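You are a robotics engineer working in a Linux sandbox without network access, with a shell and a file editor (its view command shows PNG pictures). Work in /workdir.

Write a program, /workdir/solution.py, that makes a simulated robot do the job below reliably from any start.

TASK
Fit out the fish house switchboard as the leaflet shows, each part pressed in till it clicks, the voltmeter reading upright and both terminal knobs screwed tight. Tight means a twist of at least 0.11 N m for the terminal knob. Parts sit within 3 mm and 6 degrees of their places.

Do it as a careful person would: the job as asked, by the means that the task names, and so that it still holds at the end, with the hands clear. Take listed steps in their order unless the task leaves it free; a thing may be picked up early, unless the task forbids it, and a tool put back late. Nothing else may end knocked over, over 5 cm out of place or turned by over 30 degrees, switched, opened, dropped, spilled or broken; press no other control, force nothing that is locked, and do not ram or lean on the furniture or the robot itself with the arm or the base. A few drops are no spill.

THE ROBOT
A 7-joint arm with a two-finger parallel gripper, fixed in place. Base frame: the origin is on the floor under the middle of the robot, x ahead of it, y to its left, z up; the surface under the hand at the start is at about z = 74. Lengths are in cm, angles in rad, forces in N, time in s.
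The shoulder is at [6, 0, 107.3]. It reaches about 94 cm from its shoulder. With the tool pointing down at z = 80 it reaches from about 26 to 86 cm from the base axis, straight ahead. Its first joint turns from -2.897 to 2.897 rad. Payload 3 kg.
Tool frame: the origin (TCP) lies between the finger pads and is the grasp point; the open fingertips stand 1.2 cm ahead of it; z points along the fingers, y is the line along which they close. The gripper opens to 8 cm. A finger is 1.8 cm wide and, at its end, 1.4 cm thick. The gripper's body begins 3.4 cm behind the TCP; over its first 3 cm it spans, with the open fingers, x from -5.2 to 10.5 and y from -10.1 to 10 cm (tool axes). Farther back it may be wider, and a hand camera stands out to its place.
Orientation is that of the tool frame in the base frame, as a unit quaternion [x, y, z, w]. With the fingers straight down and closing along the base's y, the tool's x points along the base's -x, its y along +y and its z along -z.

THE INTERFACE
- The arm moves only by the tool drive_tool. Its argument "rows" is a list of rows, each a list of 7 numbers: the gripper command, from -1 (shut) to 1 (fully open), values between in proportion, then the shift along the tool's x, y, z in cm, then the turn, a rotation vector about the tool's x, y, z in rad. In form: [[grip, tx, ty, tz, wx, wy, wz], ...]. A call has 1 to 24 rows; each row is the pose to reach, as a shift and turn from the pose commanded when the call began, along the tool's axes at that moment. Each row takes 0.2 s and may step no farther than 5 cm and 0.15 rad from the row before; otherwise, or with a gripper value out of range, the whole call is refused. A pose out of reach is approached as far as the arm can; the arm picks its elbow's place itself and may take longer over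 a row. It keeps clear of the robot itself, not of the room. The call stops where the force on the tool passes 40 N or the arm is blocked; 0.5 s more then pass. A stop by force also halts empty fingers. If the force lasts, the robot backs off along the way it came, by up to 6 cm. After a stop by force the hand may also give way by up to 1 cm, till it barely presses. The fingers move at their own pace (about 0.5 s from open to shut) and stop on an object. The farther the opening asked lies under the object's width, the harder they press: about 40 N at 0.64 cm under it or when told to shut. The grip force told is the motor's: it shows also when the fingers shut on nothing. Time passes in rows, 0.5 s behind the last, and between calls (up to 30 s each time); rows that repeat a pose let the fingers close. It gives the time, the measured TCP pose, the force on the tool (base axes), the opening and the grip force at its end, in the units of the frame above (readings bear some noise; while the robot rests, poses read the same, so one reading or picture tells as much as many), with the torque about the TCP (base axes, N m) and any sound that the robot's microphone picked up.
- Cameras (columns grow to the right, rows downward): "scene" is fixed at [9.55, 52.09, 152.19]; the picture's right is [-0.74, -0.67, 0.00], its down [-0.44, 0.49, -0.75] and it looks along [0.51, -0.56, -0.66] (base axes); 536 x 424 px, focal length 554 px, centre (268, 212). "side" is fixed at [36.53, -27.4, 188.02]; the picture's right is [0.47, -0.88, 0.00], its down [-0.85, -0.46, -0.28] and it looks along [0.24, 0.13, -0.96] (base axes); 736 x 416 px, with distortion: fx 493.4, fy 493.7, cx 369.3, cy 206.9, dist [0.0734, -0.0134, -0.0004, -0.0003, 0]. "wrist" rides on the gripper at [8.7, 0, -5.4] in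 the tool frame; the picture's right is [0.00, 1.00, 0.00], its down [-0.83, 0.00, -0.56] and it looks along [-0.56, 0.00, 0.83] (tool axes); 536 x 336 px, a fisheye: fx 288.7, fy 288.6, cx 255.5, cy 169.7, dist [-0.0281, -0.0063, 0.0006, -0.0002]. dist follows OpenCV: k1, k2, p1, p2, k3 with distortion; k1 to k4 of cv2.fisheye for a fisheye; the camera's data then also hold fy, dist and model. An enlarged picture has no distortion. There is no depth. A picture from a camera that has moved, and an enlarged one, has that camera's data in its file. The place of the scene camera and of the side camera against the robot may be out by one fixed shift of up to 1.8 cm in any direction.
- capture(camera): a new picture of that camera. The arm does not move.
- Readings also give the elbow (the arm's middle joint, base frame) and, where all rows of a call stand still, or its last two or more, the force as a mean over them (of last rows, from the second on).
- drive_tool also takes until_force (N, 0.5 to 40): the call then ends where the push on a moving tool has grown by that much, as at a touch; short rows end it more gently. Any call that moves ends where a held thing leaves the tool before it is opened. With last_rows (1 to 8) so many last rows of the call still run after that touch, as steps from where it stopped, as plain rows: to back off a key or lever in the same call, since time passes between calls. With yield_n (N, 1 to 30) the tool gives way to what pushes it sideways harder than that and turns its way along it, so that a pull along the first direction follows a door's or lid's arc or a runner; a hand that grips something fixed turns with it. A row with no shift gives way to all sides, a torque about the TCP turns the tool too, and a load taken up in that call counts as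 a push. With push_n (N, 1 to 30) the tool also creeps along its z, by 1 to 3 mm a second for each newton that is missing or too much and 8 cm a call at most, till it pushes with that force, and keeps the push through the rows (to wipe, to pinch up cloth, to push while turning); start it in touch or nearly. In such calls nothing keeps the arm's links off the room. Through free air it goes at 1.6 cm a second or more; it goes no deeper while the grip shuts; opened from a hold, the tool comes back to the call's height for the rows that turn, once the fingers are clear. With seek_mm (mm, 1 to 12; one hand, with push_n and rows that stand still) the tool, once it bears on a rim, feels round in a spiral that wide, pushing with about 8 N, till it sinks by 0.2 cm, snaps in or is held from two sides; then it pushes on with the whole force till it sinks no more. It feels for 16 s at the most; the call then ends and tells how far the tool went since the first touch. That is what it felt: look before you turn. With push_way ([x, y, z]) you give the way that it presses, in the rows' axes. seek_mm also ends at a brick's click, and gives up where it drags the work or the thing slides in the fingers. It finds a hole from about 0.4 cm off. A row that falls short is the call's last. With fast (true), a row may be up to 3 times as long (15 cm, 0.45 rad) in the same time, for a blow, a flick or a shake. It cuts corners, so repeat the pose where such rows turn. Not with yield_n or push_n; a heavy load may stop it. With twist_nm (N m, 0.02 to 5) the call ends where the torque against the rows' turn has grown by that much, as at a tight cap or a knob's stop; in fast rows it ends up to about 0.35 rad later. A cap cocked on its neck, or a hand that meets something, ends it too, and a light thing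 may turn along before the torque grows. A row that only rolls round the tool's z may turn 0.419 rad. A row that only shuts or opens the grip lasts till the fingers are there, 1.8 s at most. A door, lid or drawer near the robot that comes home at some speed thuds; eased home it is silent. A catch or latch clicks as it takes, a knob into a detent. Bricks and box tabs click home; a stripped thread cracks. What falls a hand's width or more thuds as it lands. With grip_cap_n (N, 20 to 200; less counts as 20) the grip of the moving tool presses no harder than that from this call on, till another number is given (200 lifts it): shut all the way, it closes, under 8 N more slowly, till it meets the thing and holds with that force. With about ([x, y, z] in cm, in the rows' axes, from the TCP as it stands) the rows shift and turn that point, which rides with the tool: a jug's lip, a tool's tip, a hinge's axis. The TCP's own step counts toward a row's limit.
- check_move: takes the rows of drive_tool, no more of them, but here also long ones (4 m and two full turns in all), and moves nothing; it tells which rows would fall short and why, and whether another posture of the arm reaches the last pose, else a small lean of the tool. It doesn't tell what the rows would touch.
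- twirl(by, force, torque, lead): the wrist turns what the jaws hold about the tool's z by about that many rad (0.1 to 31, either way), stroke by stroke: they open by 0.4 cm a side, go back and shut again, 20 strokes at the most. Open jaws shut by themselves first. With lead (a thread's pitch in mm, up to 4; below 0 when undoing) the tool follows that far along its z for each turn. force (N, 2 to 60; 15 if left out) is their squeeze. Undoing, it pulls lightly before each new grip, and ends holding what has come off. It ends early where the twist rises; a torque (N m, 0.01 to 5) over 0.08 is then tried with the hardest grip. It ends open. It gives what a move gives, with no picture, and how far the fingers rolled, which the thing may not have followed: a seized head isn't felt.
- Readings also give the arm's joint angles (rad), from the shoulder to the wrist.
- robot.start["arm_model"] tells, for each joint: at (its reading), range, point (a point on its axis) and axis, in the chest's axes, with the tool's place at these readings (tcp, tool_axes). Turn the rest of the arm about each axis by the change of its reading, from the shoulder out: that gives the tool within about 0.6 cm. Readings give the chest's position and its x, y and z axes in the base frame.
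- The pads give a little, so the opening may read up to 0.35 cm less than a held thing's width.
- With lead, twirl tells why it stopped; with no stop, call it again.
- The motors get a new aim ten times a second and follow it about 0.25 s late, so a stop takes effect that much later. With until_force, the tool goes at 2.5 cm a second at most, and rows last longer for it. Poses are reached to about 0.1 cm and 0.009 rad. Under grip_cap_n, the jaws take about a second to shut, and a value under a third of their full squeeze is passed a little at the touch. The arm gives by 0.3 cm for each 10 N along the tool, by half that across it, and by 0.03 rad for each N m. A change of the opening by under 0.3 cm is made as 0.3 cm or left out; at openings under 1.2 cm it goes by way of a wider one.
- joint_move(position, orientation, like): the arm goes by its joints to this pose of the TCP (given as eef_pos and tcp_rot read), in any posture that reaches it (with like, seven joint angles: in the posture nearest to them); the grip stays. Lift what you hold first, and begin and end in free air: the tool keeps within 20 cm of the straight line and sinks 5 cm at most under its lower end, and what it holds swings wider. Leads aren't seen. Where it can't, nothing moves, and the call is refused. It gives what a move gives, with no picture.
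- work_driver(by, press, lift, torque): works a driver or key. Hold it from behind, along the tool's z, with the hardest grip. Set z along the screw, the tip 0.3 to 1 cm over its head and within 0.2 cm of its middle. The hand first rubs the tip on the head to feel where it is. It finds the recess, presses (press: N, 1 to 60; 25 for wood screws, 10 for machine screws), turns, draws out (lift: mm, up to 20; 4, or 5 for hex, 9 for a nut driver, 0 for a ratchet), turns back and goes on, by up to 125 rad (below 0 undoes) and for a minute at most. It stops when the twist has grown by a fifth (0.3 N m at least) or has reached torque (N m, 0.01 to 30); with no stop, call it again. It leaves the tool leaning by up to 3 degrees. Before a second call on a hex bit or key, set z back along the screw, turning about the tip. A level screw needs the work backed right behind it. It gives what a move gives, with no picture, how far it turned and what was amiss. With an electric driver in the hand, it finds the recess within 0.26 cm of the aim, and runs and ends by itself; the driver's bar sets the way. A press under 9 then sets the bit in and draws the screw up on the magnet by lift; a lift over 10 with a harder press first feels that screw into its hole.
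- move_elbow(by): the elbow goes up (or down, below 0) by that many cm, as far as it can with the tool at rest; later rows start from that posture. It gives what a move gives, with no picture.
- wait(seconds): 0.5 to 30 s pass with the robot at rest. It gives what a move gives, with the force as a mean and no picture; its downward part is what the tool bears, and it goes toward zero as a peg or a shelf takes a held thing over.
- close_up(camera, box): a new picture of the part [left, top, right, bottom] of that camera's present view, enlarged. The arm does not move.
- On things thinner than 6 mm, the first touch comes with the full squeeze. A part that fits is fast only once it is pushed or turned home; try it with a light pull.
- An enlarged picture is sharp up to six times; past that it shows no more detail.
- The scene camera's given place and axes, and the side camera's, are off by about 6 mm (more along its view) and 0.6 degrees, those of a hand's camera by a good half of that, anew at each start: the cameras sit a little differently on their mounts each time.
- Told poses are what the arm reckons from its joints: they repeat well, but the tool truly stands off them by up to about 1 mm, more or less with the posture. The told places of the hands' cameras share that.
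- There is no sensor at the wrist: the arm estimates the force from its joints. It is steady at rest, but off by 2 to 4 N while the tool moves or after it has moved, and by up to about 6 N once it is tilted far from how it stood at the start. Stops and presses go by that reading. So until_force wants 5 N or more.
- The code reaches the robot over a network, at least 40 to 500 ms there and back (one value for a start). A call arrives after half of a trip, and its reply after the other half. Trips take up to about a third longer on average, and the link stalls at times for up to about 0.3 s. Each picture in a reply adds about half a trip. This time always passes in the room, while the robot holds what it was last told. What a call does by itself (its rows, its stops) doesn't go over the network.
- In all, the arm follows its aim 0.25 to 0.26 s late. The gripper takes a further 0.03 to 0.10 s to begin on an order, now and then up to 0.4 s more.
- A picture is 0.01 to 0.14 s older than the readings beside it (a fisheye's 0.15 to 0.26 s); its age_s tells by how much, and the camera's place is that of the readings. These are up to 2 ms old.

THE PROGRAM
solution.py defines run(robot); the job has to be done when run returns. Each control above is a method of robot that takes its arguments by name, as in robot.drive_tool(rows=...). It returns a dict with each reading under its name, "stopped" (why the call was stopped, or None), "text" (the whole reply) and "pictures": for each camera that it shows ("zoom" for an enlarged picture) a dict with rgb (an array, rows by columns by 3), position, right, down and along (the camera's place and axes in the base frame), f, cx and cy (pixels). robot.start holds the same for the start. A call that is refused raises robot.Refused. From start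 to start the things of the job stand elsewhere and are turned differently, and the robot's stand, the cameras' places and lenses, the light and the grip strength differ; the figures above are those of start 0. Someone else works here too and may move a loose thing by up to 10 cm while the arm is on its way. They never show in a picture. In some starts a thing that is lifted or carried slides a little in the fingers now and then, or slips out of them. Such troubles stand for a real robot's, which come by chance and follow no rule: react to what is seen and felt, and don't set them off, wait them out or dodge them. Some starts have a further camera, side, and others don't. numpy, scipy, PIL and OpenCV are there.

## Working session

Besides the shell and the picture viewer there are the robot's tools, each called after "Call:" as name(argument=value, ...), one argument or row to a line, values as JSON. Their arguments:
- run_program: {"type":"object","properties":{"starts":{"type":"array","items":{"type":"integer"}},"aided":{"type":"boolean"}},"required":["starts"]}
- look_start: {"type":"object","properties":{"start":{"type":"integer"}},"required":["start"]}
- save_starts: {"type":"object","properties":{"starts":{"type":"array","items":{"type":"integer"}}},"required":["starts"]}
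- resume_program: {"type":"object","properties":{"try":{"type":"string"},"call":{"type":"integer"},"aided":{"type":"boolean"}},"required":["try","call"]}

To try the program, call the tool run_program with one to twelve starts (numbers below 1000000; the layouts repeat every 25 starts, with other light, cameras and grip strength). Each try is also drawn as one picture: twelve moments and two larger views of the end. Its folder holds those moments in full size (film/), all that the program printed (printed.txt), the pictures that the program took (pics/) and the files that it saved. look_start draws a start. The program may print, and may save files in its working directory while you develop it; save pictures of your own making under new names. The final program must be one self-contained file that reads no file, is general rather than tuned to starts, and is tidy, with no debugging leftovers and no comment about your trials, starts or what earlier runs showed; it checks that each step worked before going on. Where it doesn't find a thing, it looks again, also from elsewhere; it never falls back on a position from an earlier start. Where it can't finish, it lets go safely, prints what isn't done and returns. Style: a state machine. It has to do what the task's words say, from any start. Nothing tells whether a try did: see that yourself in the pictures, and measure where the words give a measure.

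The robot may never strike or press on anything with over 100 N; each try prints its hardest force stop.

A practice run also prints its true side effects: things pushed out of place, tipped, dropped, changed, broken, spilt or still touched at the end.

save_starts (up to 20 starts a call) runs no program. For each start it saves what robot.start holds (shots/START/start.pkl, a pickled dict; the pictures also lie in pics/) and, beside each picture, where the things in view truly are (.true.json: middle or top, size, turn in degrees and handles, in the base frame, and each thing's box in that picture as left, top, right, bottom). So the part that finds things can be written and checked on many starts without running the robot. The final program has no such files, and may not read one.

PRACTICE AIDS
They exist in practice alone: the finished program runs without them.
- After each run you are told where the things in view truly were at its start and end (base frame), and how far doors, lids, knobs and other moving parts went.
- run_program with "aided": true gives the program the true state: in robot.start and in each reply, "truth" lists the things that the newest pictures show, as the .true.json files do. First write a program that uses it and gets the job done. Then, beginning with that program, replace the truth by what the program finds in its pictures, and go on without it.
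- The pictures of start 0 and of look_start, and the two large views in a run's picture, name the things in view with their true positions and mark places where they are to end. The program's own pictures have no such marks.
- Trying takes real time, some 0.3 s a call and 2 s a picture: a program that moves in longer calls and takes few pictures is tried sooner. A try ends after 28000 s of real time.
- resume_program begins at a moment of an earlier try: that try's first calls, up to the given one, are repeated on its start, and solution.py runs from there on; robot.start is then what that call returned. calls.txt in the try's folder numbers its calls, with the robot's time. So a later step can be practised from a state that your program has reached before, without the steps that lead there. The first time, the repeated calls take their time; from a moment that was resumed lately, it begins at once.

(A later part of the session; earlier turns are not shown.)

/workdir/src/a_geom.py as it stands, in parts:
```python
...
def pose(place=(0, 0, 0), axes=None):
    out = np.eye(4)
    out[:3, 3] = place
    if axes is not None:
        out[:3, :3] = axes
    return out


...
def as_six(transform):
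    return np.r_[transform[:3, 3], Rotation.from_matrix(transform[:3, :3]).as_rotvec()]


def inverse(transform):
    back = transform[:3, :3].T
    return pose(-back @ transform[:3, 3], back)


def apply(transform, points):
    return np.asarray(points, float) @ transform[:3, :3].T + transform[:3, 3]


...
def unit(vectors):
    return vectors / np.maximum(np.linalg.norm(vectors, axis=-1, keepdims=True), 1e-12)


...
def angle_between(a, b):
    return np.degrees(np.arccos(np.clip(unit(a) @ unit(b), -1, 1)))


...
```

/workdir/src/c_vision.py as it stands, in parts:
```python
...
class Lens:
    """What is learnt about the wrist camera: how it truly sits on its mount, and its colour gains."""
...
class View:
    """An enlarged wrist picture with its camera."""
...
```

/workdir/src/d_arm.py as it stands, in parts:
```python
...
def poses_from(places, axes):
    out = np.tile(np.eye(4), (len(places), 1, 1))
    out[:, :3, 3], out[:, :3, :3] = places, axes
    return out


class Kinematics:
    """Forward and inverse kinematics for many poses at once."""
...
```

```bash
cd /workdir; cat src/c_vision.py src/d_arm.py
```

```text
# ---------------------------------------------------------------- colours

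WOOD = np.array([170.0, 128.0, 84.0])

# Clusters of colour, once the bench is balanced to WOOD: the middle and the spread of
# log(red / green), log(green / blue) and log(green).
CLUSTERS = [
    ("wood", (0.27, 0.39, 4.85), (0.05, 0.06, 0.35)),
    ("wood", (0.33, 0.42, 4.30), (0.07, 0.09, 0.40)),
    ("red", (1.25, 0.05, 3.80), (0.35, 0.12, 0.50)),
    ("orange", (0.68, 1.10, 4.60), (0.14, 0.35, 0.45)),
    ("yellow", (0.20, 1.05, 5.00), (0.08, 0.28, 0.40)),
    ("green", (-0.70, 0.60, 4.50), (0.30, 0.25, 0.60)),
    ("blue", (-0.50, -0.55, 4.50), (0.22, 0.20, 0.55)),
    ("dark", (0.07, 0.04, 3.60), (0.10, 0.10, 0.45)),
    ("pale", (0.05, 0.03, 5.00), (0.07, 0.08, 0.42)),
]
TONES = list(dict.fromkeys(name for name, _, _ in CLUSTERS))

# How well each tone speaks for a paint, from -1 (also for all that are left out) to 1.
SHOWS = {
    "red": {"red": 1, "dark": -0.3, "orange": -0.3},
    "orange": {"orange": 1, "red": 0, "wood": -0.6},
    "yellow": {"yellow": 1, "wood": -0.6},
    "green": {"green": 1, "dark": -0.2},
    "blue": {"blue": 1, "dark": -0.3},
    "dark": {"dark": 1, "pale": -0.2, "wood": -0.7},
    "ink": {"dark": 1, "pale": -0.5, "wood": -0.2},
    "slit": {"dark": 1, "wood": 0},
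    "recess": {"dark": 1, "pale": 0, "blue": 0},
    "grey": {"pale": 1, "dark": 0.2},
    "white": {"pale": 1, "dark": -0.5, "wood": -0.6},
    "clear": {"pale": 1, "dark": 0, "wood": -0.6},
    "ivory": {"pale": 1, "wood": -0.15},
    "slate": {"blue": 1, "pale": 0, "dark": 0},
    "metal": {"pale": 1, "dark": 0.2, "wood": -0.1},
    "chrome": {"pale": 0.3, "dark": 0.2, "wood": 0, "orange": 0},
    "brass": {"yellow": 1, "orange": 1, "wood": 0.3, "pale": 0},
    "timber": {"wood": 0},
    "paper": {tone: 0.3 for tone in TONES} | {"pale": 1, "wood": -1},
    "any": {tone: 0 for tone in TONES},
}
SHOWS |= {colour + " print": {colour: 1, "pale": 0, "dark": 0, "wood": 0} for colour in ("red", "yellow", "blue")}
EVIDENCE = {paint: np.array([tones.get(tone, -1) for tone in TONES], np.float32) for paint, tones in SHOWS.items()}


def tones_of(rgb):
    """Each tone's share of every pixel."""
    logs = np.log(rgb + 8.0, dtype=np.float32)
    traits = np.stack([logs[..., 0] - logs[..., 1], logs[..., 1] - logs[..., 2], logs[..., 1]], -1)
    shares = np.zeros((*rgb.shape[:-1], len(TONES)), np.float32)
    for tone, middle, spread in CLUSTERS:
        off = (((traits - np.float32(middle)) / np.float32(spread)) ** 2).sum(-1)
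        shares[..., TONES.index(tone)] += (1 + off / 12) ** -7.5 / np.prod(spread)
    return shares / (shares.sum(-1, keepdims=True) + 1e-30)


def bench_balance(rgb):
    """The gains that bring the bench in this picture to WOOD."""
    pixels = rgb.reshape(-1, 3)[::7].astype(float) + 1
    warm = pixels[(pixels[:, 0] > 1.35 * pixels[:, 2]) & (pixels[:, 1] > 50)]
    return WOOD / np.median(warm if len(warm) > 100 else pixels, 0)


# ---------------------------------------------------------------- pictures

@dataclass
class Lens:
    """What is learnt about the wrist camera: how it truly sits on its mount, and its colour gains."""
    seating: np.ndarray = field(default_factory=lambda: np.eye(4))
    gains: np.ndarray = field(default_factory=lambda: np.ones(3))


class View:
    """An enlarged wrist picture with its camera."""

    def __init__(self, picture, lens, opening):
        self.raw, self.lens, self.opening = picture["rgb"], lens, opening
        self.f, self.centre = picture["f"], np.array([picture["cx"], picture["cy"]]) - 0.5
        axes = Rotation.from_matrix(np.c_[picture["right"], picture["down"], picture["along"]]).as_matrix()
        self.told = pose(picture["position"], axes)
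        self.tool = self.told @ inverse(CAMERA_MOUNT)
        self.shape = self.raw.shape[:2]

    @property
    def camera(self):
        return self.told @ self.lens.seating

    @property
    def eye(self):
        return self.camera[:3, 3]

    def colours(self, blur=0.7):
        return cv2.GaussianBlur(self.raw.astype(np.float32) * np.float32(self.lens.gains), (0, 0), blur)

    def pixels_of(self, seen):
        """Pixels of points that are given in the camera's frame."""
        return seen[..., :2] / np.maximum(seen[..., 2:], 0.5) * self.f + self.centre

    def project(self, points):
        return self.pixels_of(apply(inverse(self.camera), points))

    def on_level(self, pixels, height):
        rays = np.c_[(np.atleast_2d(pixels) - self.centre) / self.f, np.ones(len(np.atleast_2d(pixels)))]
        rays = rays @ self.camera[:3, :3].T
        return self.eye + rays * ((height - self.eye[2]) / np.minimum(rays[:, 2], -1e-3))[:, None]

    def hand(self, grown=0.1):
        return moved(fingers(self.opening, grown), self.tool)

    def shadow_of(self, solids):
        """The pixels that the solids cover."""
        mask = np.zeros(self.shape, np.uint8)
        for solid in solids:
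            fill(mask, self.project(solid.points), 1)
        return mask > 0

    def open_pixels(self, hidden_by=()):
        """The pixels that show neither the hand nor the given solids."""
        mask = ~self.shadow_of(self.hand(0.4) + list(hidden_by))
        mask[max(0, int(self.centre[1] + 0.68 * self.f)):] = False
        return mask

    def flatten(self, middle, half, step, hidden_by=()):
        """The tones as they lie on the level plane round a point: rows run along y, columns along x."""
        offsets = (np.arange(2 * int(half / step) + 1) - int(half / step)) * step
        points = middle + np.stack([*np.meshgrid(offsets, offsets), np.zeros((len(offsets),) * 2)], -1)
        where = self.project(points).astype(np.float32)
        blur = max(0.5, 0.35 * step * self.f / np.linalg.norm(middle - self.eye))
        rgb = cv2.remap(self.colours(blur), where, None, cv2.INTER_LINEAR)
        seen = cv2.remap(self.open_pixels(hidden_by).astype(np.uint8), where, None, cv2.INTER_NEAREST)
        return tones_of(rgb) * seen[..., None]


def fill(canvas, pixels, value):
    corners = cv2.convexHull(np.round(np.clip(pixels, -2e4, 2e4) * 8).astype(np.int32))
    cv2.fillConvexPoly(canvas, corners, value, shift=3)


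def back_to_front(solids, eye):
    """The order in which to paint solids that are stacked along their frame's z."""
    order = sorted(range(len(solids)), key=lambda i: -abs(solids[i].middle[2] - eye[2]))
    return [i for i in order if not solids[i].is_print or solids[i].normals[-1] @ eye > solids[i].offsets[-1]]


# ---------------------------------------------------------------- rough search

@dataclass
class Match:
    score: float
    share: float
    pose: np.ndarray


def search(view, solids, attitudes, middle, reach, step, tones=None, hidden_by=()):
    """Slides each attitude of a shape over the level plane round a point.

    An attitude is the shape's pose with that point's x and y taken as zero. Returns the best match
    of each, scored by the area that speaks for it and by that area's share of the whole.
    """
    corners = np.vstack([solid.points for solid in solids])
    starts = np.cumsum([0] + [len(solid.points) for solid in solids])
    under = pose((middle[0], middle[1], 0))
    flat = []
    for attitude in attitudes:
        rays = apply(under @ attitude, corners) - view.eye
        flat.append((view.eye + rays * ((middle[2] - view.eye[2]) / rays[:, 2:]) - middle)[:, :2] / step)
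    size, slide = int(np.abs(flat).max()) + 1, int(reach / step)
    if tones is None:
        tones = view.flatten(middle, (size + slide + 0.5) * step, step, hidden_by)
    crop = max(0, len(tones) // 2 - size - slide)
    tones = tones[crop:len(tones) - crop, crop:len(tones) - crop]
    paints = list(dict.fromkeys(solid.paint for solid in solids))
    evidence = [np.ascontiguousarray(tones @ EVIDENCE[paint]) for paint in paints]
    matches = []
    for attitude, pixels in zip(attitudes, flat):
        stencil = np.zeros((2 * size + 1,) * 2, np.uint8)
        for i in back_to_front(solids, apply(inverse(under @ attitude), view.eye)):
            fill(stencil, pixels[starts[i]:starts[i + 1]] + size, paints.index(solids[i].paint) + 1)
        scores, whole = 0, 1e-6
        for k, paint in enumerate(paints):
            mask = (stencil == k + 1).astype(np.float32)
            scores = scores + cv2.matchTemplate(evidence[k], mask, cv2.TM_CCORR)
            whole += mask.sum() * EVIDENCE[paint].max()
        _, best, _, where = cv2.minMaxLoc(scores)
        shift = (np.array(where) - len(scores) // 2) * step
        matches.append(Match(best * step ** 2, best / whole, pose((*shift, 0)) @ under @ attitude))
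    return matches


def best_of(matches):
    return max(matches, key=lambda match: match.score)


# ---------------------------------------------------------------- fine fit to edges

def outline(solids, eye, spacing, blockers=()):
    """Points on the edges that show from the eye, with outward normals and the paint inside them."""
    points, normals, owners = [], [], []
    for k, solid in enumerate(solids):
        facing = solid.normals @ eye > solid.offsets
        edges = solid.edges
        edges = edges[:len(edges) * facing[-1]] if solid.is_print else edges[facing[edges[:, 2]] != facing[edges[:, 3]]]
        first, run = solid.points[edges[:, 0]], solid.points[edges[:, 1]] - solid.points[edges[:, 0]]
        lengths = np.linalg.norm(run, axis=1)
        if lengths.sum() < spacing:
            continue
        marks = np.arange(spacing / 2, lengths.sum(), spacing)
        edge = np.searchsorted(np.cumsum(lengths), marks)
        left = np.cumsum(lengths)[edge] - marks
        keep = np.minimum(left, lengths[edge] - left) >= solid.fillet
        edge, left = edge[keep], left[keep]
        out = unit(np.cross(run[edge], first[edge] - eye))
        out *= np.sign(((first[edge] - solid.middle) * out).sum(1))[:, None]
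        corner = sum(np.abs((out * solid.normals[edges[edge, side]]).sum(1)) for side in (2, 3)) - 1
        points.append(first[edge] + run[edge] * (1 - left / lengths[edge])[:, None])
        normals.append(np.c_[out, solid.fillet * corner])
        owners.append(np.full(len(edge), k))
    if not points:
        return np.zeros((0, 3)), np.zeros((0, 3)), np.zeros(0, str)
    points, normals, owners = np.vstack(points), np.vstack(normals), np.concatenate(owners)
    normals, rounding = normals[:, :3], normals[:, 3:]
    everything = list(solids) + list(blockers)
    paints = np.array([solid.paint for solid in solids] + ["any"] * len(blockers) + ["nothing"])
    inside, _ = cast(everything, eye, unit(points - 0.015 * normals - eye))
    outside, behind = cast(everything, eye, unit(points + 0.04 * normals - eye))
    covered = (paints[outside] == "any") & (behind < np.linalg.norm(points - eye, axis=1) + 0.5)
    keep = (inside == owners) & (paints[outside] != paints[owners]) & (paints[owners] != "any") & ~covered
    return (points - normals * rounding)[keep], normals[keep], paints[owners[keep]]


def find_edges(colours, pixels, normals, paints, reach):
    """For each point, how far along its normal the likeliest edge lies, and how clear it is (0 to 1)."""
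    steps = np.arange(-reach - 3, reach + 3.5)
    line = pixels[:, None] + steps[None, :, None] * normals[:, None]
    aside = normals[:, None, ::-1] * (-1.5, 1.5)
    profile = sum(cv2.remap(colours, (line + k * aside).astype(np.float32), None, cv2.INTER_LINEAR,
                            borderMode=cv2.BORDER_REPLICATE) for k in (-1, 0, 1)) / 3
    root = np.sqrt(profile + 20)
    slope = np.linalg.norm(root[:, 2:] - root[:, :-2], axis=2) / root[:, 1:-1].mean(2)
    fits = (tones_of(profile) * np.array([EVIDENCE[paint] for paint in paints])[:, None]).sum(2)
    drop = np.clip(fits[:, :-6] - fits[:, 6:], -0.2, 1)
    before, here, after = slope[:, 1:-3], slope[:, 2:-2], slope[:, 3:-1]
    steps = steps[3:-3]
    merit = np.minimum(here, 0.5) * (0.3 + drop) * np.exp(-0.5 * (steps / reach) ** 2)
    merit *= (here >= before) & (here >= after)
    rows, k = np.arange(len(pixels)), merit.argmax(1)
    a, b, c = before[rows, k], here[rows, k], after[rows, k]
    offsets = steps[k] + np.clip(0.5 * (a - c) / np.minimum(a - 2 * b + c, -1e-6), -0.5, 0.5)
    return offsets, np.clip((b - 0.015) / 0.06, 0, 1) * (merit[rows, k] > 0)


@dataclass
class Fit:
    values: np.ndarray
    support: float
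    length: float
    doubt: np.ndarray


def align(solids, views, place, spread, reach, spacing=0.1, blockers=lambda view: ()):
    """Lays a shape's edges on those of the pictures.

    place(values, view) gives the shape's pose in a view's camera; the values start at zero and are
    expected to stay within their spread. The fit tells what share of the outline found an edge, how
    long that outline is and how uncertain each value remains.
    """
    spread = np.asarray(spread, float)
    values = np.zeros(len(spread))
    pictures = [view.colours() for view in views]
    in_front = [moved(view.hand() + list(blockers(view)), inverse(view.camera)) for view in views]
    support, length, doubt = 0.0, 0.0, spread
    for stage in np.geomspace(reach, 0.04, 3 + int(np.log2(reach / 0.04))):
        slopes, misses, weights, grains = [], [], [], []
        for view, colours, front in zip(views, pictures, in_front):
            seen = place(values, view)
            points, normals, paints = outline(solids, inverse(seen)[:3, 3], spacing, moved(front, inverse(seen)))
            ahead = apply(seen, points)
            pixels = view.pixels_of(ahead)
            shown = ((pixels > 3) & (pixels < np.array(view.shape[::-1]) - 4)).all(1) & (ahead[:, 2] > 2)
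            shown &= ahead[:, 1] < 0.7 * ahead[:, 2]
            if shown.sum() < 3:
                continue
            points, normals, paints, pixels = points[shown], normals[shown], paints[shown], pixels[shown]
            normals = unit(view.pixels_of(apply(seen, points + 0.01 * normals)) - pixels)
            grain = np.median(ahead[shown, 2]) / view.f
            offsets, clearness = find_edges(colours, pixels, normals, paints, max(2, round(stage / grain)))
            shifts = [view.pixels_of(apply(place(values + 1e-5 * one, view), points)) - pixels
                      for one in np.eye(len(values))]
            slopes.append((np.array(shifts) * normals).sum(2).T * grain / 1e-5)
            misses.append(offsets * grain)
            weights.append(clearness)
            grains.append(np.full(len(offsets), max(0.6 * grain, 0.012)))
        if not slopes:
            return Fit(values, 0.0, 0.0, spread)
        slopes, misses, weights, grains = (np.concatenate(part) for part in (slopes, misses, weights, grains))
        change = np.zeros(len(values))
        for _ in range(6):
            trust = weights * spacing / (2 * grains) ** 2
            trust = trust / (1 + ((misses - slopes @ change) / np.maximum(grains, stage / 3)) ** 2)
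            normal = slopes.T @ (slopes * trust[:, None]) + np.diag(spread ** -2)
            change = np.linalg.solve(normal, slopes.T @ (trust * misses) - values / spread ** 2)
        values = values + change
        support = np.mean(weights * (np.abs(misses - slopes @ change) < 2.5 * grains))
        length, doubt = len(misses) * spacing, np.sqrt(np.diag(np.linalg.inv(normal)))
    return Fit(values, support, length, doubt)


def about(guess, middle, values):
    """The guess, shifted and turned about a point of it along the base's axes."""
    pivot = pose(apply(guess, middle))
    return pivot @ nudge(values) @ inverse(pivot) @ guess


def refine(solids, views, guess, spread, reach, middle=(0, 0, 0), **options):
    """The pose near the guess that fits the pictures best, and the fit."""
    fit = align(solids, views, lambda values, view: inverse(view.camera) @ about(guess, middle, values),
                spread, reach, **options)
    return about(guess, middle, fit.values), fit


def on_a_level(shift, degrees, height=0.03):
    """The spread of a pose that is free only to slide and turn on what it rests on."""
    return [shift, shift, height, 0.002, 0.002, np.radians(degrees)]


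# ---------------------------------------------------------------- the arm's kinematics

TOOL_DOWN = np.diag([-1.0, 1.0, -1.0])


def swing_and_twist(axes):
    """Splits tool axes into a lean from straight down (rotation vectors) and a heading (rad)."""
    axes = np.asarray(axes).reshape(-1, 3, 3)
    along = axes[:, :, 2]
    swing = unit(np.cross(-Z, along)) * np.arccos(np.clip(-along[:, 2], -1, 1))[:, None]
    level = Rotation.from_rotvec(-swing).as_matrix() @ axes
    return swing, np.arctan2(-level[:, 1, 0], -level[:, 0, 0])


def tool_axes(swing, twist):
    return (Rotation.from_rotvec(swing) * Rotation.from_rotvec(np.outer(twist, Z))).as_matrix() @ TOOL_DOWN


def poses_from(places, axes):
    out = np.tile(np.eye(4), (len(places), 1, 1))
    out[:, :3, 3], out[:, :3, :3] = places, axes
    return out


class Kinematics:
    """Forward and inverse kinematics for many poses at once."""

    def __init__(self, start):
        model = start["arm_model"]
        chest = pose(start["chest position"], np.transpose(start["chest axes"]))
        self.at = np.array(model["at"])
        self.low, self.high = np.transpose(model["range"])
        self.points = apply(chest, model["point"])
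        self.axes = unit(np.array(model["axis"]) @ chest[:3, :3].T)
        self.tool = chest @ pose(model["tcp"], np.transpose(model["tool_axes"]))
        self.shoulder = self.points[0]
        self.skew = np.array([np.cross(np.eye(3), axis) for axis in self.axes])

    def forward(self, joints):
        """Tool poses, and each joint's point and axis."""
        count = len(joints)
        turned, shift = np.tile(np.eye(3), (count, 1, 1)), np.zeros((count, 3))
        points, axes = np.zeros((2, count, 7, 3))
        for j, skew in enumerate(self.skew):
            points[:, j], axes[:, j] = turned @ self.points[j] + shift, turned @ self.axes[j]
            angle = (joints[:, j] - self.at[j])[:, None, None]
            turned = turned @ (np.eye(3) + np.sin(angle) * skew + (1 - np.cos(angle)) * (skew @ skew))
            shift = points[:, j] - turned @ self.points[j]
        return poses_from(shift, turned) @ self.tool, points, axes

    def bearing(self, places):
        offset = np.asarray(places).reshape(-1, 3) - self.shoulder
        return np.arctan2(offset[:, 1], offset[:, 0])

    def roll_for(self, targets):
        """The last joint's angle that goes with each pose's heading, within that joint's range."""
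        middle = (self.low[6] + self.high[6]) / 2
        roll = self.bearing(targets[:, :3, 3]) - swing_and_twist(targets[:, :3, :3])[1]
        return (roll - middle + np.pi) % (2 * np.pi) - np.pi + middle

    def solve(self, targets, rolls=None, spare=0.1):
        """Elbow-up joint angles for the poses, and whether each one is reached."""
        targets = np.asarray(targets).reshape(-1, 4, 4)
        joints = np.tile([0, 0.4, 0, 1.6, 0, 1.1, 0], (len(targets), 1))
        joints[:, 0] = self.bearing(targets[:, :3, 3])
        joints[:, 6] = self.roll_for(targets) if rolls is None else rolls
        low, high = self.low + spare, self.high - spare
        low[3] = 0.5
        joints = np.clip(joints, low, high)
        for step in range(45):
            tools, points, axes = self.forward(joints)
            miss = np.c_[(targets[:, :3, 3] - tools[:, :3, 3]) / 30,
                         Rotation.from_matrix(targets[:, :3, :3] @ tools[:, :3, :3].transpose(0, 2, 1)).as_rotvec()]
            jacobian = np.concatenate([np.cross(axes, tools[:, None, :3, 3] - points) / 30, axes], 2)
            free = np.where((joints <= low) | (joints >= high), 0.05, 1.0)[:, :, None]
            ease = np.zeros_like(joints)
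            ease[:, 2] = -0.3 * joints[:, 2] * (step < 25)
            wanted = miss - (ease[:, :, None] * jacobian).sum(1)
            normal = jacobian.transpose(0, 2, 1) @ (free * jacobian) + (2e-2 if step < 15 else 1e-3) * np.eye(6)
            change = ((free * jacobian) @ np.linalg.solve(normal, wanted[:, :, None]))[:, :, 0] + ease
            joints = np.clip(joints + change * np.minimum(1, 0.3 / np.abs(change).max(1, initial=1e-9))[:, None],
                             low, high)
        reached = (np.linalg.norm(miss[:, :3], axis=1) < 0.12 / 30) & (np.linalg.norm(miss[:, 3:], axis=1) < 0.01)
        return joints, reached

    def links(self, joints):
        """Balls that cover the forearm and the wrist: their middles and radii."""
        tools, points, axes = self.forward(joints)
        elbow, wrist, across, along = points[:, 3], points[:, 5], axes[:, 5], tools[:, :3, 2]
        middles = [wrist + (elbow - wrist) * share for share in (0.2, 0.4, 0.7)]
        middles += [wrist + across * side for side in (-7, 0, 7)]
        middles += [tools[:, :3, 3] - along * back for back in (15, 21)]
        return np.stack(middles, 1), np.array([5.5, 6.0, 6.5, 5.0, 5.2, 5.0, 5.0, 5.5])
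```

```bash
cd /workdir; cat exp/base.py exp/e5.py tmp/lib.py tmp/t1.py tmp/truths.py tmp/mont.py; ls shots/0 shots/0/pics; python3 -c "
import json;d=json.load(open('shots/0/pics/'+[f for f in __import__('os').listdir('shots/0/pics') if 'scene' in f and 'true' in f][0]));print(json.dumps(d)[:2500])"
```

```text
import numpy as np, time, pickle
from scipy.spatial.transform import Rotation as Rot
np.set_printoptions(precision=3,suppress=True,linewidth=200)
def tool(yaw=0,tilt=0,roll=0):
    """yaw about base z (deg); tilt>0 leans the hand so that its -x side goes down"""
    R0=np.diag([-1.,1,-1])
    return Rot.from_euler('z',yaw,degrees=True).as_matrix()@R0@Rot.from_euler('y',tilt,degrees=True).as_matrix()@Rot.from_euler('x',roll,degrees=True).as_matrix()
class Arm:
    def __init__(s,robot):
        s.r=robot; s.g=1.0; s.take(robot.start,True)
    def take(s,r,sync=False):
        s.last=r
        if 'eef_pos' in r:
            s.p=np.array(r['eef_pos'],float); s.R=Rot.from_quat(r['tcp_rot']).as_matrix()
            if sync or r['stopped']: s.cp,s.cR=s.p.copy(),s.R.copy()
        return r
    def jm(s,p,R,like=None):
        kw={} if like is None else dict(like=[float(x) for x in like])
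        r=s.take(s.r.joint_move(position=[float(x) for x in p],orientation=Rot.from_matrix(R).as_quat().tolist(),**kw),True)
        return r
    def lin(s,p,R=None,g=None,step=4.5,astep=0.14,hold=0,**kw):
        p=np.array(p,float); R=s.cR if R is None else R
        if g is not None: s.g=g
        while True:
            d=s.cR.T@(p-s.cp); w=Rot.from_matrix(s.cR.T@R).as_rotvec()
            n=max(1,int(np.ceil(max(np.linalg.norm(d)/step,np.linalg.norm(w)/astep))))
            m=min(n,24-hold)
            rows=[[s.g,*(d*(i+1)/n),*(w*(i+1)/n)] for i in range(m)]
            rows+= [rows[-1]]*hold
            rows=[[float(x) for x in r] for r in rows]
            s.cp=s.cp+s.cR@(d*m/n); s.cR=s.cR@Rot.from_rotvec(w*m/n).as_matrix()
            r=s.take(s.r.drive_tool(rows=rows,**kw))
            if r['stopped'] or m==n: return r
CAM_P=np.array([8.7,0,-5.4]); 
CAM_R=Rot.from_euler('y',-34.16,degrees=True).as_matrix()@np.array([[0,-1,0],[1,0,0],[0,0,1.]])  # columns right, down, along in tool axes
def view(a,target,dist,yaw,tilt,half,up=0,save=None):
    R=tool(yaw,tilt); Rc=R@CAM_R
    d=Rc@np.array([0,-np.sin(up),np.cos(up)])
    c=np.array(target,float)-dist*d
    p=c-R@CAM_P
    if np.linalg.norm(p-a.p)>0.3 or np.abs(R-a.R).max()>0.01:
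        if np.abs(R-a.R).max()<0.7: a.lin(p,R,hold=2)
        else: a.jm(p,R)
    h=288.7*np.arctan(half/dist); v=169.7-288.7*up
    box=[max(0,int(255.5-h)),max(0,int(v-h)),min(536,int(255.5+h)),min(336,int(v+h))]
    r=a.r.close_up(camera='wrist',box=box)
    pic=dict(r['pictures']['zoom']); pic['tp']=a.p.copy(); pic['tR']=a.R.copy(); pic['q']=a.last['joint angles']
    if save is not None: save.append(pic)
    return pic
def run(robot):
    a=Arm(robot); S=[]; K=Kinematics(robot.start)
    def go(cam_r,az,z,yaw,tilt):
        R=tool(az+yaw,tilt); c=np.array([6+cam_r*np.cos(np.radians(az)),cam_r*np.sin(np.radians(az)),z]); p=c-R@CAM_P
        q,ok=K.solve(pose(p,R))
        if go.first: a.lin(a.p+[0,0,max(0,103-a.p[2])]); a.jm(p,R,like=q[0]); go.first=False
        else: a.lin(p,R)
        if a.last['stopped'] or not ok[0]: print(az,ok,q[0],a.last['joint angles'],a.last['stopped'])
        r=robot.close_up(camera='wrist',box=[55,0,456,320]); pic=dict(r['pictures']['zoom']); S.append(pic)
    go.first=True
    for az in (-56,-28,0,28,56): go(30,az,113,0,15)
    go.first=True
    for az in (52,26,0,-26,-52): go(63,az,112,180,42)
    pickle.dump(S,open('e5.pkl','wb'))
import pickle,sys,glob,time,json
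sys.path.insert(0,'/workdir/tmp')
from mont import mont
from truths import truth
for f in sorted(glob.glob('/workdir/src/*.py')): exec(compile(open(f).read(),f,'exec'))
np.set_printoptions(precision=2,suppress=True,linewidth=200)
PAL={'wood':(90,130,170),'red':(0,0,255),'orange':(0,128,255),'yellow':(0,255,255),'green':(0,200,0),'blue':(255,0,0),'dark':(0,0,0),'pale':(255,255,255)}
def toneimg(t): return (t@np.array([PAL[k] for k in TONES])).astype(np.uint8)
def draw(view,solids,T,im=None,col=(0,255,0),sp=0.1):
    im=view.raw[:,:,::-1].copy() if im is None else im
    P,_,_=outline(solids,apply(inverse(T),view.eye),sp)
    for q in view.project(apply(T,P)):
        if np.abs(q).max()<2000: cv2.circle(im,tuple((q*16).astype(int)),8,col,-1,cv2.LINE_AA,4)
    return im
exec(open('/workdir/tmp/lib.py').read())
ims=[];out={}
for s in range(25):
    d=pickle.load(open(f'shots/{s}/start.pkl','rb')); best=None
    for c in('scene','side'):
        p=dict(d['pictures'][c])
        if 'dist' in p:
            K=np.array([[p['f'],0,p['cx']],[0,p['f'],p['cy']],[0,0,1]]); p['rgb']=cv2.undistort(p['rgb'],K,p['dist'])
        L=Lens(); v=View(p,L,8); v.open_pixels=lambda h=():np.ones(v.shape,bool); v.hand=lambda g=0:[]
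        q=v.project(np.array([[55,0,74.]]))[0].astype(int); L.gains=bench_balance(p['rgb'][max(0,q[1]-100):q[1]+100,max(0,q[0]-150):q[0]+150])
        t=time.time()
        m=best_of(search(v,BOARD,[pose((0,0,78.2))@turn(Z,a) for a in range(-140,-40,5)],np.array([64,0,78.2]),35,0.4))
        T,f=refine(BOARD,[v],m.pose,on_a_level(1,5),0.8,spacing=0.4)
        if best is None or f.support>best[0]:
            mid=apply(T,(0,22,-4.2)); yaw=heading(T[:3,0])
            lf=best_of(search(v,LEAFLET,[pose((0,0,74))@turn(Z,yaw+a) for a in range(-10,11,2)],mid,14,0.5))
            TL,fl=refine(LEAFLET,[v],lf.pose,on_a_level(1,5),1,spacing=0.5)
            best=(f.support,m.share,T,TL,fl.support,v,c)
    _,sh,T,TL,fs,v,c=best; out[s]=T
    rel=inverse(T)@TL
    P=apply(inverse(T),[t['centre'] for t in truth(s)])
    print(s,c,round(sh,2),round(best[0],2),T[:2,3],round(heading(T[:3,0]),1),'leaf',rel[:2,3],round(heading(rel[:3,0]),1),round(fs,2),'parts',P.min(0)[:2].round(),P.max(0)[:2].round(),v.lens.gains)
    if s%4==0: ims+=[cv2.resize(draw(v,LEAFLET,TL,draw(v,BOARD,T,sp=.5),sp=.5),(536,400)),cv2.resize(toneimg(tones_of(v.colours())),(536,400))]
mont(ims[:12],4,w=400); pickle.dump(out,open('tmp/boards.pkl','wb'))
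import json,numpy as np
def truth(s):
    out=[]
    for c in ('scene','side','wrist'):
        for t in json.load(open(f'/workdir/shots/{s}/pics/000_{c}.true.json'))['things']:
            if not any(o['name']==t['name'] and o['centre']==t['centre'] for o in out): out.append(t)
    return out
if __name__=='__main__':
    import collections
    by=collections.defaultdict(list)
    for s in range(25):
        T=truth(s)
        print(s,len(T),sorted(set(t['foot_top_z'][0] for t in T if t['name']=='flat fuse')))
        for t in T: by[t['name']].append(t)
    for n,l in by.items():
        c=np.array([t['centre'] for t in l])
        print(n,len(l),c.min(0),c.max(0),'r',np.hypot(c[:,0],c[:,1]).min().round(),np.hypot(c[:,0],c[:,1]).max().round(),collections.Counter(t['tilt'] for t in l),collections.Counter(tuple(t['size']) for t in l))
import sys,cv2,numpy as np
def mont(files,cols,out='/workdir/tmp/a.png',w=None):
    ims=[cv2.imread(f) if isinstance(f,str) else f for f in files]
    if w: ims=[cv2.resize(i,(w,int(i.shape[0]*w/i.shape[1])),interpolation=cv2.INTER_AREA) for i in ims]
    H=max(i.shape[0] for i in ims);W=max(i.shape[1] for i in ims)
    rows=(len(ims)+cols-1)//cols
    M=np.zeros((H*rows,W*cols,3),np.uint8)
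    for k,i in enumerate(ims):
        M[k//cols*H:k//cols*H+i.shape[0],k%cols*W:k%cols*W+i.shape[1]]=i
    cv2.imwrite(out,M)
if __name__=='__main__':
    mont(sys.argv[3:],int(sys.argv[1]),w=int(sys.argv[2]) or None)
shots/0:
pics
start.pkl

shots/0/pics:
000_scene.json
000_scene.png
000_scene.true.json
000_side.json
000_side.png
000_side.true.json
000_wrist.json
000_wrist.png
000_wrist.true.json
{"time_s": 0.0, "things": [{"name": "flat fuse", "centre": [78.1, -4.2, 74.2], "size": [1.9, 0.5, 1.9], "yaw": -166.0, "tilt": 89, "foot_top_z": [74.0, 74.5], "box": [202, 221, 213, 229]}, {"name": "flat fuse", "centre": [48.3, -33.3, 74.2], "size": [1.9, 0.5, 1.9], "yaw": 114.0, "tilt": 89, "foot_top_z": [74.0, 74.5], "box": [402, 216, 412, 224]}, {"name": "flat fuse", "centre": [45.8, -25.9, 74.2], "size": [1.9, 0.5, 1.9], "yaw": 135.0, "tilt": 89, "foot_top_z": [74.0, 74.5], "box": [392, 240, 403, 249]}, {"name": "flat fuse", "centre": [60.9, -29.1, 74.2], "size": [1.9, 0.5, 1.9], "yaw": -113.0, "tilt": 89, "foot_top_z": [74.0, 74.5]}, {"name": "flat fuse", "centre": [36.9, -34.1, 74.2], "size": [1.9, 0.5, 1.9], "yaw": 130.0, "tilt": 89, "foot_top_z": [74.0, 74.5], "box": [452, 240, 463, 248]}, {"name": "flat fuse", "centre": [43.3, -31.7, 74.2], "size": [1.9, 0.5, 1.9], "yaw": 55.0, "tilt": 89, "foot_top_z": [74.0, 74.5], "box": [418, 231, 429, 239]}, {"name": "fuse cover", "centre": [75.9, -32.7, 75.2], "size": [5.7, 8.5, 2.4], "yaw": -67.0, "tilt": 0, "foot_top_z": [74.0, 76.4], "box": [283, 153, 325, 180]}, {"name": "cube relay", "centre": [46.9, 8.7, 75.4], "size": [2.8, 2.8, 3.6], "yaw": -149.0, "tilt": 90, "foot_top_z": [74.0, 76.8], "box": [268, 330, 292, 355]}, {"name": "cube relay", "centre": [78.0, 18.3, 75.4], "size": [2.8, 2.8, 3.6], "yaw": 0.0, "tilt": 90, "foot_top_z":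 [74.0, 76.8], "box": [108, 269, 132, 294]}, {"name": "rocker switch", "centre": [46.2, -0.1, 75.2], "size": [2.5, 3.5, 3.3], "yaw": -107.0, "tilt": 83, "foot_top_z": [73.7, 76.6], "box": [304, 303, 330, 329]}, {"name": "rocker switch", "centre": [68.6, 14.0, 75.2], "size": [2.5, 3.5, 3.3], "yaw": 137.0, "tilt": 83, "foot_top_z": [73.7, 76.6], "box": [159, 284, 180, 305]}, {"name": "rocker switch", "centre": [51.8, -26.7, 75.2], "size": [2.5, 3.5, 3.3], "yaw": 37.0, "tilt": 83, "foot_top_z": [73.7, 76.6], "box": [367, 215, 384, 235]}, {"name": "voltmeter", "centre": [79.3, 3.4, 75.8], "size": [3.6, 3.6, 3.6], "yaw": 41.0, "tilt": 0, "foot_top_z": [74.0, 77.6], "box": [166, 222, 184, 246]}, {"name": "usb charger", "centre": [59.8, 25.5, 75.8], "size": [3.6, 3.6, 3.6], "yaw": -153.0, "tilt": 0, "foot_top_z": [74.0, 77.6], "box": [137, 345, 161, 374]}, {"name": "power outlet", "centre": [59.8, 5.4, 75.8], "size": [3.6, 3.6, 3.6], "yaw": -8.0, "tilt": 0, "foot_top_z": [74.0, 77.6], "box": [228, 277, 248, 302]}, {"name": "dome lamp", "centre": [87.9, 25.1, 75.7], "size": [3.6, 3.
```

View /workdir/start0/pics/000_scene.png

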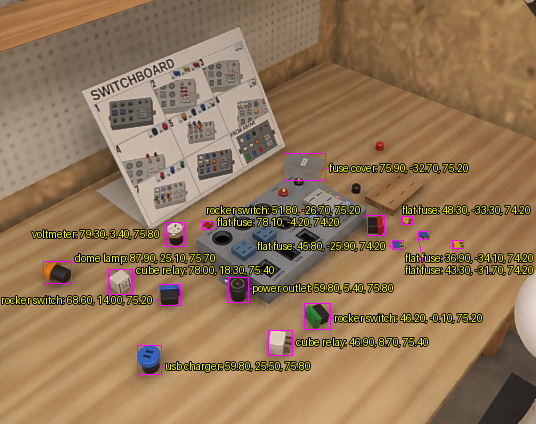

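View /workdir/start0/pics/000_side.png

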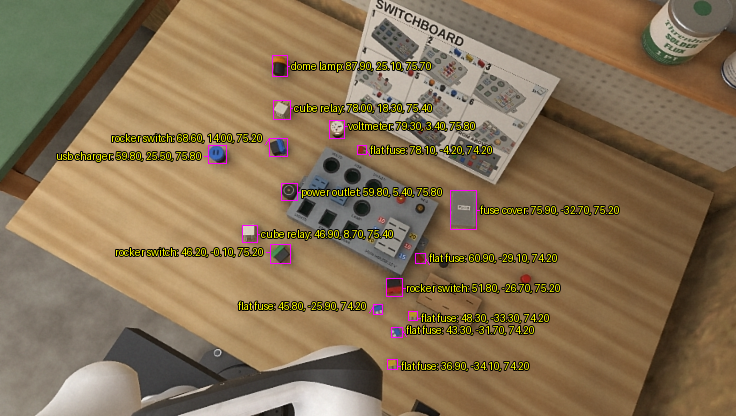

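```bash
cd /workdir; cat > src/e_hand.py <<'EOF'
# ---------------------------------------------------------------- the hand

ROW_SHIFT, ROW_TURN, ROWS_A_CALL = 4.5, 0.13, 24
WRIST_PICTURE, WRIST_CENTRE, WRIST_F = (536, 336), np.array([255.5, 169.7]), 288.7


def straight(start, end, step=ROW_SHIFT):
    """Evenly spaced poses from just after the start up to the end."""
    shift = end[:3, 3] - start[:3, 3]
    spin = Rotation.from_matrix(end[:3, :3] @ start[:3, :3].T).as_rotvec()
    count = max(1, int(np.ceil(max(np.linalg.norm(shift) / step, np.linalg.norm(spin) / ROW_TURN))))
    shares = np.arange(1, count + 1)[:, None] / count
    return list(poses_from(start[:3, 3] + shares * shift, Rotation.from_rotvec(shares * spin).as_matrix() @ start[:3, :3]))


class Hand:
    """The robot's controls in terms of poses, with its newest readings."""

    def __init__(self, robot):
        self.robot, self.arm, self.lens = robot, Kinematics(robot.start), Lens()
        self.command = 1.0
        self.note(robot.start)

    def note(self, reply):
        self.reply = reply
        self.pose = pose(reply["eef_pos"], Rotation.from_quat(reply["tcp_rot"]).as_matrix())
        self.joints, self.force = np.array(reply["joint angles"]), np.array(reply["ft_force"])
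        self.opening = reply["gripper_width"]
        return reply["stopped"]

    def drive(self, path, **options):
        """Goes through the poses, a row for each, and tells why it was stopped, if it was."""
        path = list(path)
        while path:
            sixes = [as_six(inverse(self.pose) @ target) for target in path[:ROWS_A_CALL]]
            steps = np.linalg.norm(np.diff(sixes, axis=0)[:, 3:], axis=1)
            count = 1 + np.argmax(np.r_[steps > 0.148, True])
            rows = [[self.command, *six.tolist()] for six in sixes[:count]]
            if self.note(self.robot.drive_tool(rows=rows, **options)):
                return self.reply["stopped"]
            path = path[count:]
        return None

    def move(self, target, step=ROW_SHIFT, **options):
        return self.drive(straight(self.pose, target, step), **options)

    def set_jaws(self, opening, **options):
        self.command = float(np.clip(2 * opening / FULL_OPENING - 1, -1, 1))
        self.drive([self.pose], **options)

    def look(self, point=None, half=None):
        """An enlarged wrist picture: of all that lies ahead, or of so many cm round a point."""
        frame = [55, 0, 456, 320]
        if point is not None:
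            ahead = apply(inverse(self.pose @ CAMERA_MOUNT @ self.lens.seating), point)
            middle = WRIST_CENTRE + WRIST_F * unit(ahead[:2]) * np.radians(angle_between(ahead, Z))
            size = np.clip(WRIST_F * np.arctan(half / np.linalg.norm(ahead)), 25, 160)
            middle = np.clip(middle, size, np.subtract(WRIST_PICTURE, size))
            frame = [int(edge) for edge in (*(middle - size), *(middle + size))]
        return View(self.robot.close_up(camera="wrist", box=frame)["pictures"]["zoom"], self.lens, self.opening)
EOF
python3 - <<'EOF'
import pickle,numpy as np
np.set_printoptions(precision=3,suppress=True,linewidth=200)
print(pickle.load(open('/workdir/tmp/board0.pkl','rb')))
S=pickle.load(open('/workdir/runs/008_start0/e4.pkl','rb'))
for p in S[:20]: print({k:(v if k!='rgb' else v.shape) for k,v in p.items() if k in('name','f','cx','cy','position','along','tp','rgb','age_s')})
print(S[0].keys())
d=pickle.load(open('/workdir/shots/0/start.pkl','rb')); print({k:v for k,v in d.items() if k not in('pictures','arm_model','text')})
EOF
cat tmp/mb.py | head -50
```

```text
({'W': np.float64(29.99978851335746), 'L': np.float64(19.00122642698948), 'x1': np.float64(-11.499410682260395), 'x2': np.float64(-5.795198973333659), 'x3': np.float64(-0.09066899652823832), 'ry': np.float64(5.8104947291621025), 'my': np.float64(-0.009584995615624883), 'fy': np.float64(-5.990631329075871), 'rr': np.float64(2.0087680416541307), 'rh': np.float64(0.20375559533837892), 'fw': np.float64(2.9095861505020717), 'fl': np.float64(3.916779781021565), 'fh': np.float64(0.21265310328771686), 'sw': np.float64(3.386810505497943), 'sl': np.float64(3.3681479986263816), 'sh': np.float64(1.3926981330333377), 'sx': np.float64(0.8011588595860473), 'sy': np.float64(0.8014979238958501), 'slw':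 np.float64(0.9730128780091141), 'sll': np.float64(0.3776567391190162), 'bx': np.float64(9.320642376447168), 'by': np.float64(-3.0042082063888964), 'bw': np.float64(4.9665018742272595), 'bl': np.float64(7.794851882140487), 'bh': np.float64(1.4079792512561486), 'kh': np.float64(0.3747925088274096), 'px': np.float64(1.246274815408709), 'py': np.float64(2.5980780596317543), 'plw': np.float64(1.627463764229129), 'pll': np.float64(0.3199927809618674), 'lx': np.float64(4.002262301079182), 'lw': np.float64(1.3018450882570072), 'll': np.float64(0.89383665242312), 't1': np.float64(6.798757235810538), 't2': np.float64(11.801904827549745), 'ty': np.float64(6.202350586927338), 'tr': np.float64(1.079165036156216), 'th': np.float64(0.7878125040038917), 'wr': np.float64(0.604613109140495), 'sr': np.float64(0.29497154856416297), 'sth': np.float64(1.4802021768889908)}, array([  0.424,   0.016,  -0.164,  -0.001,  -0.001,   0.001,  63.959, -11.956,  78.196,  -1.57 ]))
{'position': array([ 59.82, -21.15, 102.81]), 'along': array([-0.004, -0.003, -1.   ]), 'f': 1135.0, 'cx': 270.2, 'cy': 330.2, 'age_s': 0.22, 'rgb': (536, 536, 3), 'tp': array([ 55.64, -21.17,  93.56]), 'name': 'board'}
{'position': array([ 43.68, -21.19,  95.62]), 'along': array([ 0.755,  0.002, -0.655]), 'f': 1135.0, 'cx': 270.2, 'cy': 330.2, 'age_s': 0.241, 'rgb': (536, 536, 3), 'tp': array([ 53.43, -21.18,  92.68]), 'name': 'board'}
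{'position': array([ 61.04, -38.44,  95.59]), 'along': array([-0.   ,  0.757, -0.654]), 'f': 1135.0, 'cx': 270.2, 'cy': 330.2, 'age_s': 0.218, 'rgb': (536, 536, 3), 'tp': array([ 61.07, -28.7 ,  92.65]), 'name': 'board'}
{'position': array([60.97, -3.89, 95.59]), 'along': array([ 0.   , -0.756, -0.654]), 'f': 1135.0, 'cx': 270.2, 'cy': 330.2, 'age_s': 0.228, 'rgb': (536, 536, 3), 'tp': array([ 61.  , -13.63,  92.66]), 'name': 'board'}
{'position': array([ 68.84, -21.19, 102.45]), 'along': array([-0.006, -0.002, -1.   ]), 'f': 1385.2, 'cx': 270.4, 'cy': 344.6, 'age_s': 0.228, 'rgb': (536, 536, 3), 'tp': array([ 64.67, -21.22,  93.19]), 'name': 'board'}
{'position': array([ 52.64, -21.22,  95.11]), 'along': array([ 0.757, -0.002, -0.653]), 'f': 1385.2, 'cx': 270.4, 'cy': 344.6, 'age_s': 0.228, 'rgb': (536, 536, 3), 'tp': array([ 62.41, -21.24,  92.18]), 'name': 'board'}
{'position': array([ 70.01, -38.49,  95.02]), 'along': array([-0.001,  0.762, -0.648]), 'f': 1385.2, 'cx': 270.4, 'cy': 344.6, 'age_s': 0.216, 'rgb': (536, 536, 3), 'tp': array([ 70.01, -28.73,  92.15]), 'name': 'board'}
{'position': array([69.98, -3.86, 95.07]), 'along': array([-0.003, -0.755, -0.655]), 'f': 1385.2, 'cx': 270.4, 'cy': 344.6, 'age_s': 0.226, 'rgb': (536, 536, 3), 'tp': array([ 69.96, -13.63,  92.11]), 'name': 'board'}
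{'position': array([ 62.82,  -3.26, 102.91]), 'along': array([-0.008, -0.005, -1.   ]), 'f': 1030.2, 'cx': 269.7, 'cy': 327.3, 'age_s': 0.247, 'rgb': (536, 536, 3), 'tp': array([58.63, -3.28, 93.66]), 'name': 'board'}
{'position': array([46.72, -3.37, 95.62]), 'along': array([ 0.756,  0.001, -0.655]), 'f': 1030.2, 'cx': 269.7, 'cy': 327.3, 'age_s': 0.226, 'rgb': (536, 536, 3), 'tp': array([56.5 , -3.35, 92.71]), 'name': 'board'}
{'position': array([ 63.95, -20.56,  95.58]), 'along': array([ 0.   ,  0.756, -0.655]), 'f': 1030.2, 'cx': 269.7, 'cy': 327.3, 'age_s': 0.224, 'rgb': (536, 536, 3), 'tp': array([ 64.  , -10.83,  92.62]), 'name': 'board'}
{'position': array([64.05, 14.02, 95.58]), 'along': array([-0.006, -0.755, -0.656]), 'f': 1030.2, 'cx': 269.7, 'cy': 327.3, 'age_s': 0.235, 'rgb': (536, 536, 3), 'tp': array([64.03,  4.27, 92.63]), 'name': 'board'}
{'position': array([ 59.92,  -8.91, 101.93]), 'along': array([-0.01 ,  0.001, -1.   ]), 'f': 1030.2, 'cx': 269.7, 'cy': 327.3, 'age_s': 0.223, 'rgb': (536, 536, 3), 'tp': array([55.73, -8.93, 92.68]), 'name': 'board'}
{'position': array([43.67, -8.87, 94.57]), 'along': array([ 0.756, -0.006, -0.655]), 'f': 1030.2, 'cx': 269.7, 'cy': 327.3, 'age_s': 0.229, 'rgb': (536, 536, 3), 'tp': array([53.46, -8.96, 91.65]), 'name': 'board'}
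{'position': array([ 60.97, -26.11,  94.49]), 'along': array([ 0.001,  0.756, -0.654]), 'f': 1030.2, 'cx': 269.7, 'cy': 327.3, 'age_s': 0.243, 'rgb': (536, 536, 3), 'tp': array([ 61.01, -16.35,  91.53]), 'name': 'board'}
{'position': array([60.95,  8.43, 94.56]), 'along': array([ 0.002, -0.759, -0.651]), 'f': 1030.2, 'cx': 269.7, 'cy': 327.3, 'age_s': 0.221, 'rgb': (536, 536, 3), 'tp': array([61.  , -1.34, 91.65]), 'name': 'board'}
{'position': array([ 53.34, -38.43,  98.92]), 'along': array([-0.003, -0.006, -1.   ]), 'f': 876.3, 'cx': 269.4, 'cy': 318.5, 'age_s': 0.246, 'rgb': (536, 536, 3), 'tp': array([ 49.2 , -38.49,  89.63]), 'name': 'rack'}
{'position': array([ 37.06, -38.53,  91.52]), 'along': array([ 0.757,  0.002, -0.653]), 'f': 876.3, 'cx': 269.4, 'cy': 318.5, 'age_s': 0.224, 'rgb': (536, 536, 3), 'tp': array([ 46.87, -38.53,  88.61]), 'name': 'rack'}
{'position': array([ 54.45, -55.81,  91.62]), 'along': array([ 0.001,  0.758, -0.653]), 'f': 876.3, 'cx': 269.4, 'cy': 318.5, 'age_s': 0.233, 'rgb': (536, 536, 3), 'tp': array([ 54.48, -46.05,  88.71]), 'name': 'rack'}
{'position': array([ 54.45, -21.16,  91.53]), 'along': array([-0.   , -0.754, -0.656]), 'f': 876.3, 'cx': 269.4, 'cy': 318.5, 'age_s': 0.222, 'rgb': (536, 536, 3), 'tp': array([ 54.48, -30.91,  88.57]), 'name': 'rack'}
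dict_keys(['position', 'right', 'down', 'along', 'f', 'cx', 'cy', 'age_s', 'rgb', 'tp', 'tR', 'q', 'name'])
{'stopped': None, 'time_s': 0.0, 'eef_pos': [29.45, -38.81, 107.93], 'tcp_rot': [-0.001, 1.0, 0.0, 0.0], 'ft_force': [0.0, 0.0, 0.0], 'ft_torque': [0.0, 0.0, 0.0], 'gripper_width': 7.99, 'finger_force': 0.1, 'joint angles': [-1.0, -0.288, -0.026, 2.363, -0.009, 1.066, -1.023], 'elbow': [5.2, 0.76, 139.91], 'chest position': [0.0, 0.0, 107.29], 'chest axes': [[1.0, 0.0004, 0.0], [-0.0004, 1.0, 0.0], [0.0, 0.0, 1.0]]}
exec(open('/workdir/tmp/meas.py').read())
from scipy.optimize import least_squares
S=pickle.load(open('runs/006_start0/e2.pkl','rb'))[6:]
views=[V(p) for p in S]
P={(-15,-9.5):[(0,510,128),(1,1015,392),(3,42,660),(4,855,1050),(5,1120,965)],
(15,-9.5):[(0,12,127),(2,1118,394),(3,209,1053),(4,1020,658),(5,1551,966)],
(-15,9.5):[(0,456,392),(1,797,500),(2,1571,151),(3,316,549),(4,616,968),(5,1120,692)],
(15,9.5):[(0,70,392),(1,563,154),(2,1340,500),(3,449,973),(4,747,549),(5,1551,692)]}
def bp(x): return pose(x[6:9])@turn(Z,np.degrees(x[9]))
def res(x):
    r=[]
    for c,o in P.items():
        for k,u,v in o: r+=list(views[k].px(apply(inverse(views[k].told@nudge(x[:6]))@bp(x),[[*c,0]]))[0]-[u-536*(k%3),v-536*(k//3)])
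    return r
x=least_squares(res,[0]*6+[64,-12,77.8,-np.pi/2]).x; print(x,np.std(res(x)))
views+=[V(p) for p in pickle.load(open('runs/008_start0/e4.pkl','rb')) if p['name']=='board']
D=dict(W=30,L=19,x1=-11.5,x2=-5.8,x3=-0.1,ry=5.8,my=0,fy=-5.9,rr=2.0,rh=0.2,fw=2.9,fl=3.9,fh=0.2,sw=3.3,sl=3.3,sh=1.25,sx=0.8,sy=0.8,slw=0.9,sll=0.36,
 bx=9.3,by=-3.0,bw=5.0,bl=7.8,bh=1.0,kh=0.25,px=1.25,py=2.6,plw=1.7,pll=0.33,lx=4.05,lw=1.55,ll=1.2,t1=6.8,t2=11.8,ty=6.3,tr=1.1,th=0.8,wr=0.62,sr=0.28,sth=1.6)
def build(d):
    o=[box((0,0),(d['W'],d['L']),-3.8,0,'grey')]
    for c in [(d['x1'],d['ry']),(d['x2'],d['ry']),(d['x3'],d['ry']),(d['x3'],d['my'])]: o.append(lathe(c,[(d['rr'],0),(d['rr'],d['rh'])],'dark'))
    for k in('x1','x2','x3'): o.append(box((d[k],d['fy']),(d['fw'],d['fl']),0,d['fh'],'dark'))
    for k in('x1','x2'):
        o.append(box((d[k],d['my']),(d['sw'],d['sl']),0,d['sh'],'steel'))
        o+=[patch((d[k]+a*d['sx'],d['my']+b*d['sy']),(d['slw'],d['sll']),d['sh'],'dark') for a in(-1,1) for b in(-1,1)]
    o.append(box((d['bx'],d['by']),(d['bw'],d['bl']),d['kh'],d['bh'],'white'))
    o.append(box((d['bx'],d['by']),(d['bw'],d['bl']),0,d['kh'],'dark'))
    for a in(-1,1):
        for b in(-1,0,1):
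            o.append(patch((d['bx']+a*d['px'],d['by']+b*d['py']),(d['plw'],d['pll']),d['bh'],'dark'))
            o.append(patch((d['bx']+a*d['lx'],d['by']+b*d['py']),(d['lw'],d['ll']),0,'red'))
    for k in('t1','t2'):
        c=(d[k],d['ty']); o.append(lathe(c,[(d['tr'],0),(d['tr'],d['th']-0.1),(d['tr']-0.1,d['th'])],'red'))
        o.append(patch(c,2*d['wr'],d['th'],'brass')); o.append(lathe(c,[(d['sr'],d['th']),(d['sr'],d['sth']-0.08),(d['sr']-0.08,d['sth'])],'brass'))
    return o
n=len(views)
x0=np.r_[x,np.zeros(6*n)]; sig=[1]*3+[.02]*3+[1,1,1,.1]+([.04]*3+[.0008]*3)*n
pl=lambda x,i: inverse(views[i].told@nudge(x[:6])@nudge(x[10+6*i:16+6*i]))@bp(x)
D,x=fit(build,D,list(D),views,pl,x0,sig,[.3,.2,.15,.1,.08,.06,.05,.04],0.2,fingers,show=[8,12,16,9,20,0],w=536)
print(x[:10]); print(x[10:].reshape(-1,6)[:,:3].std(0),x[10:].reshape(-1,6)[:,3:].std(0)*1000)
pickle.dump((D,x[:10]),open('tmp/board0.pkl','wb'))
```

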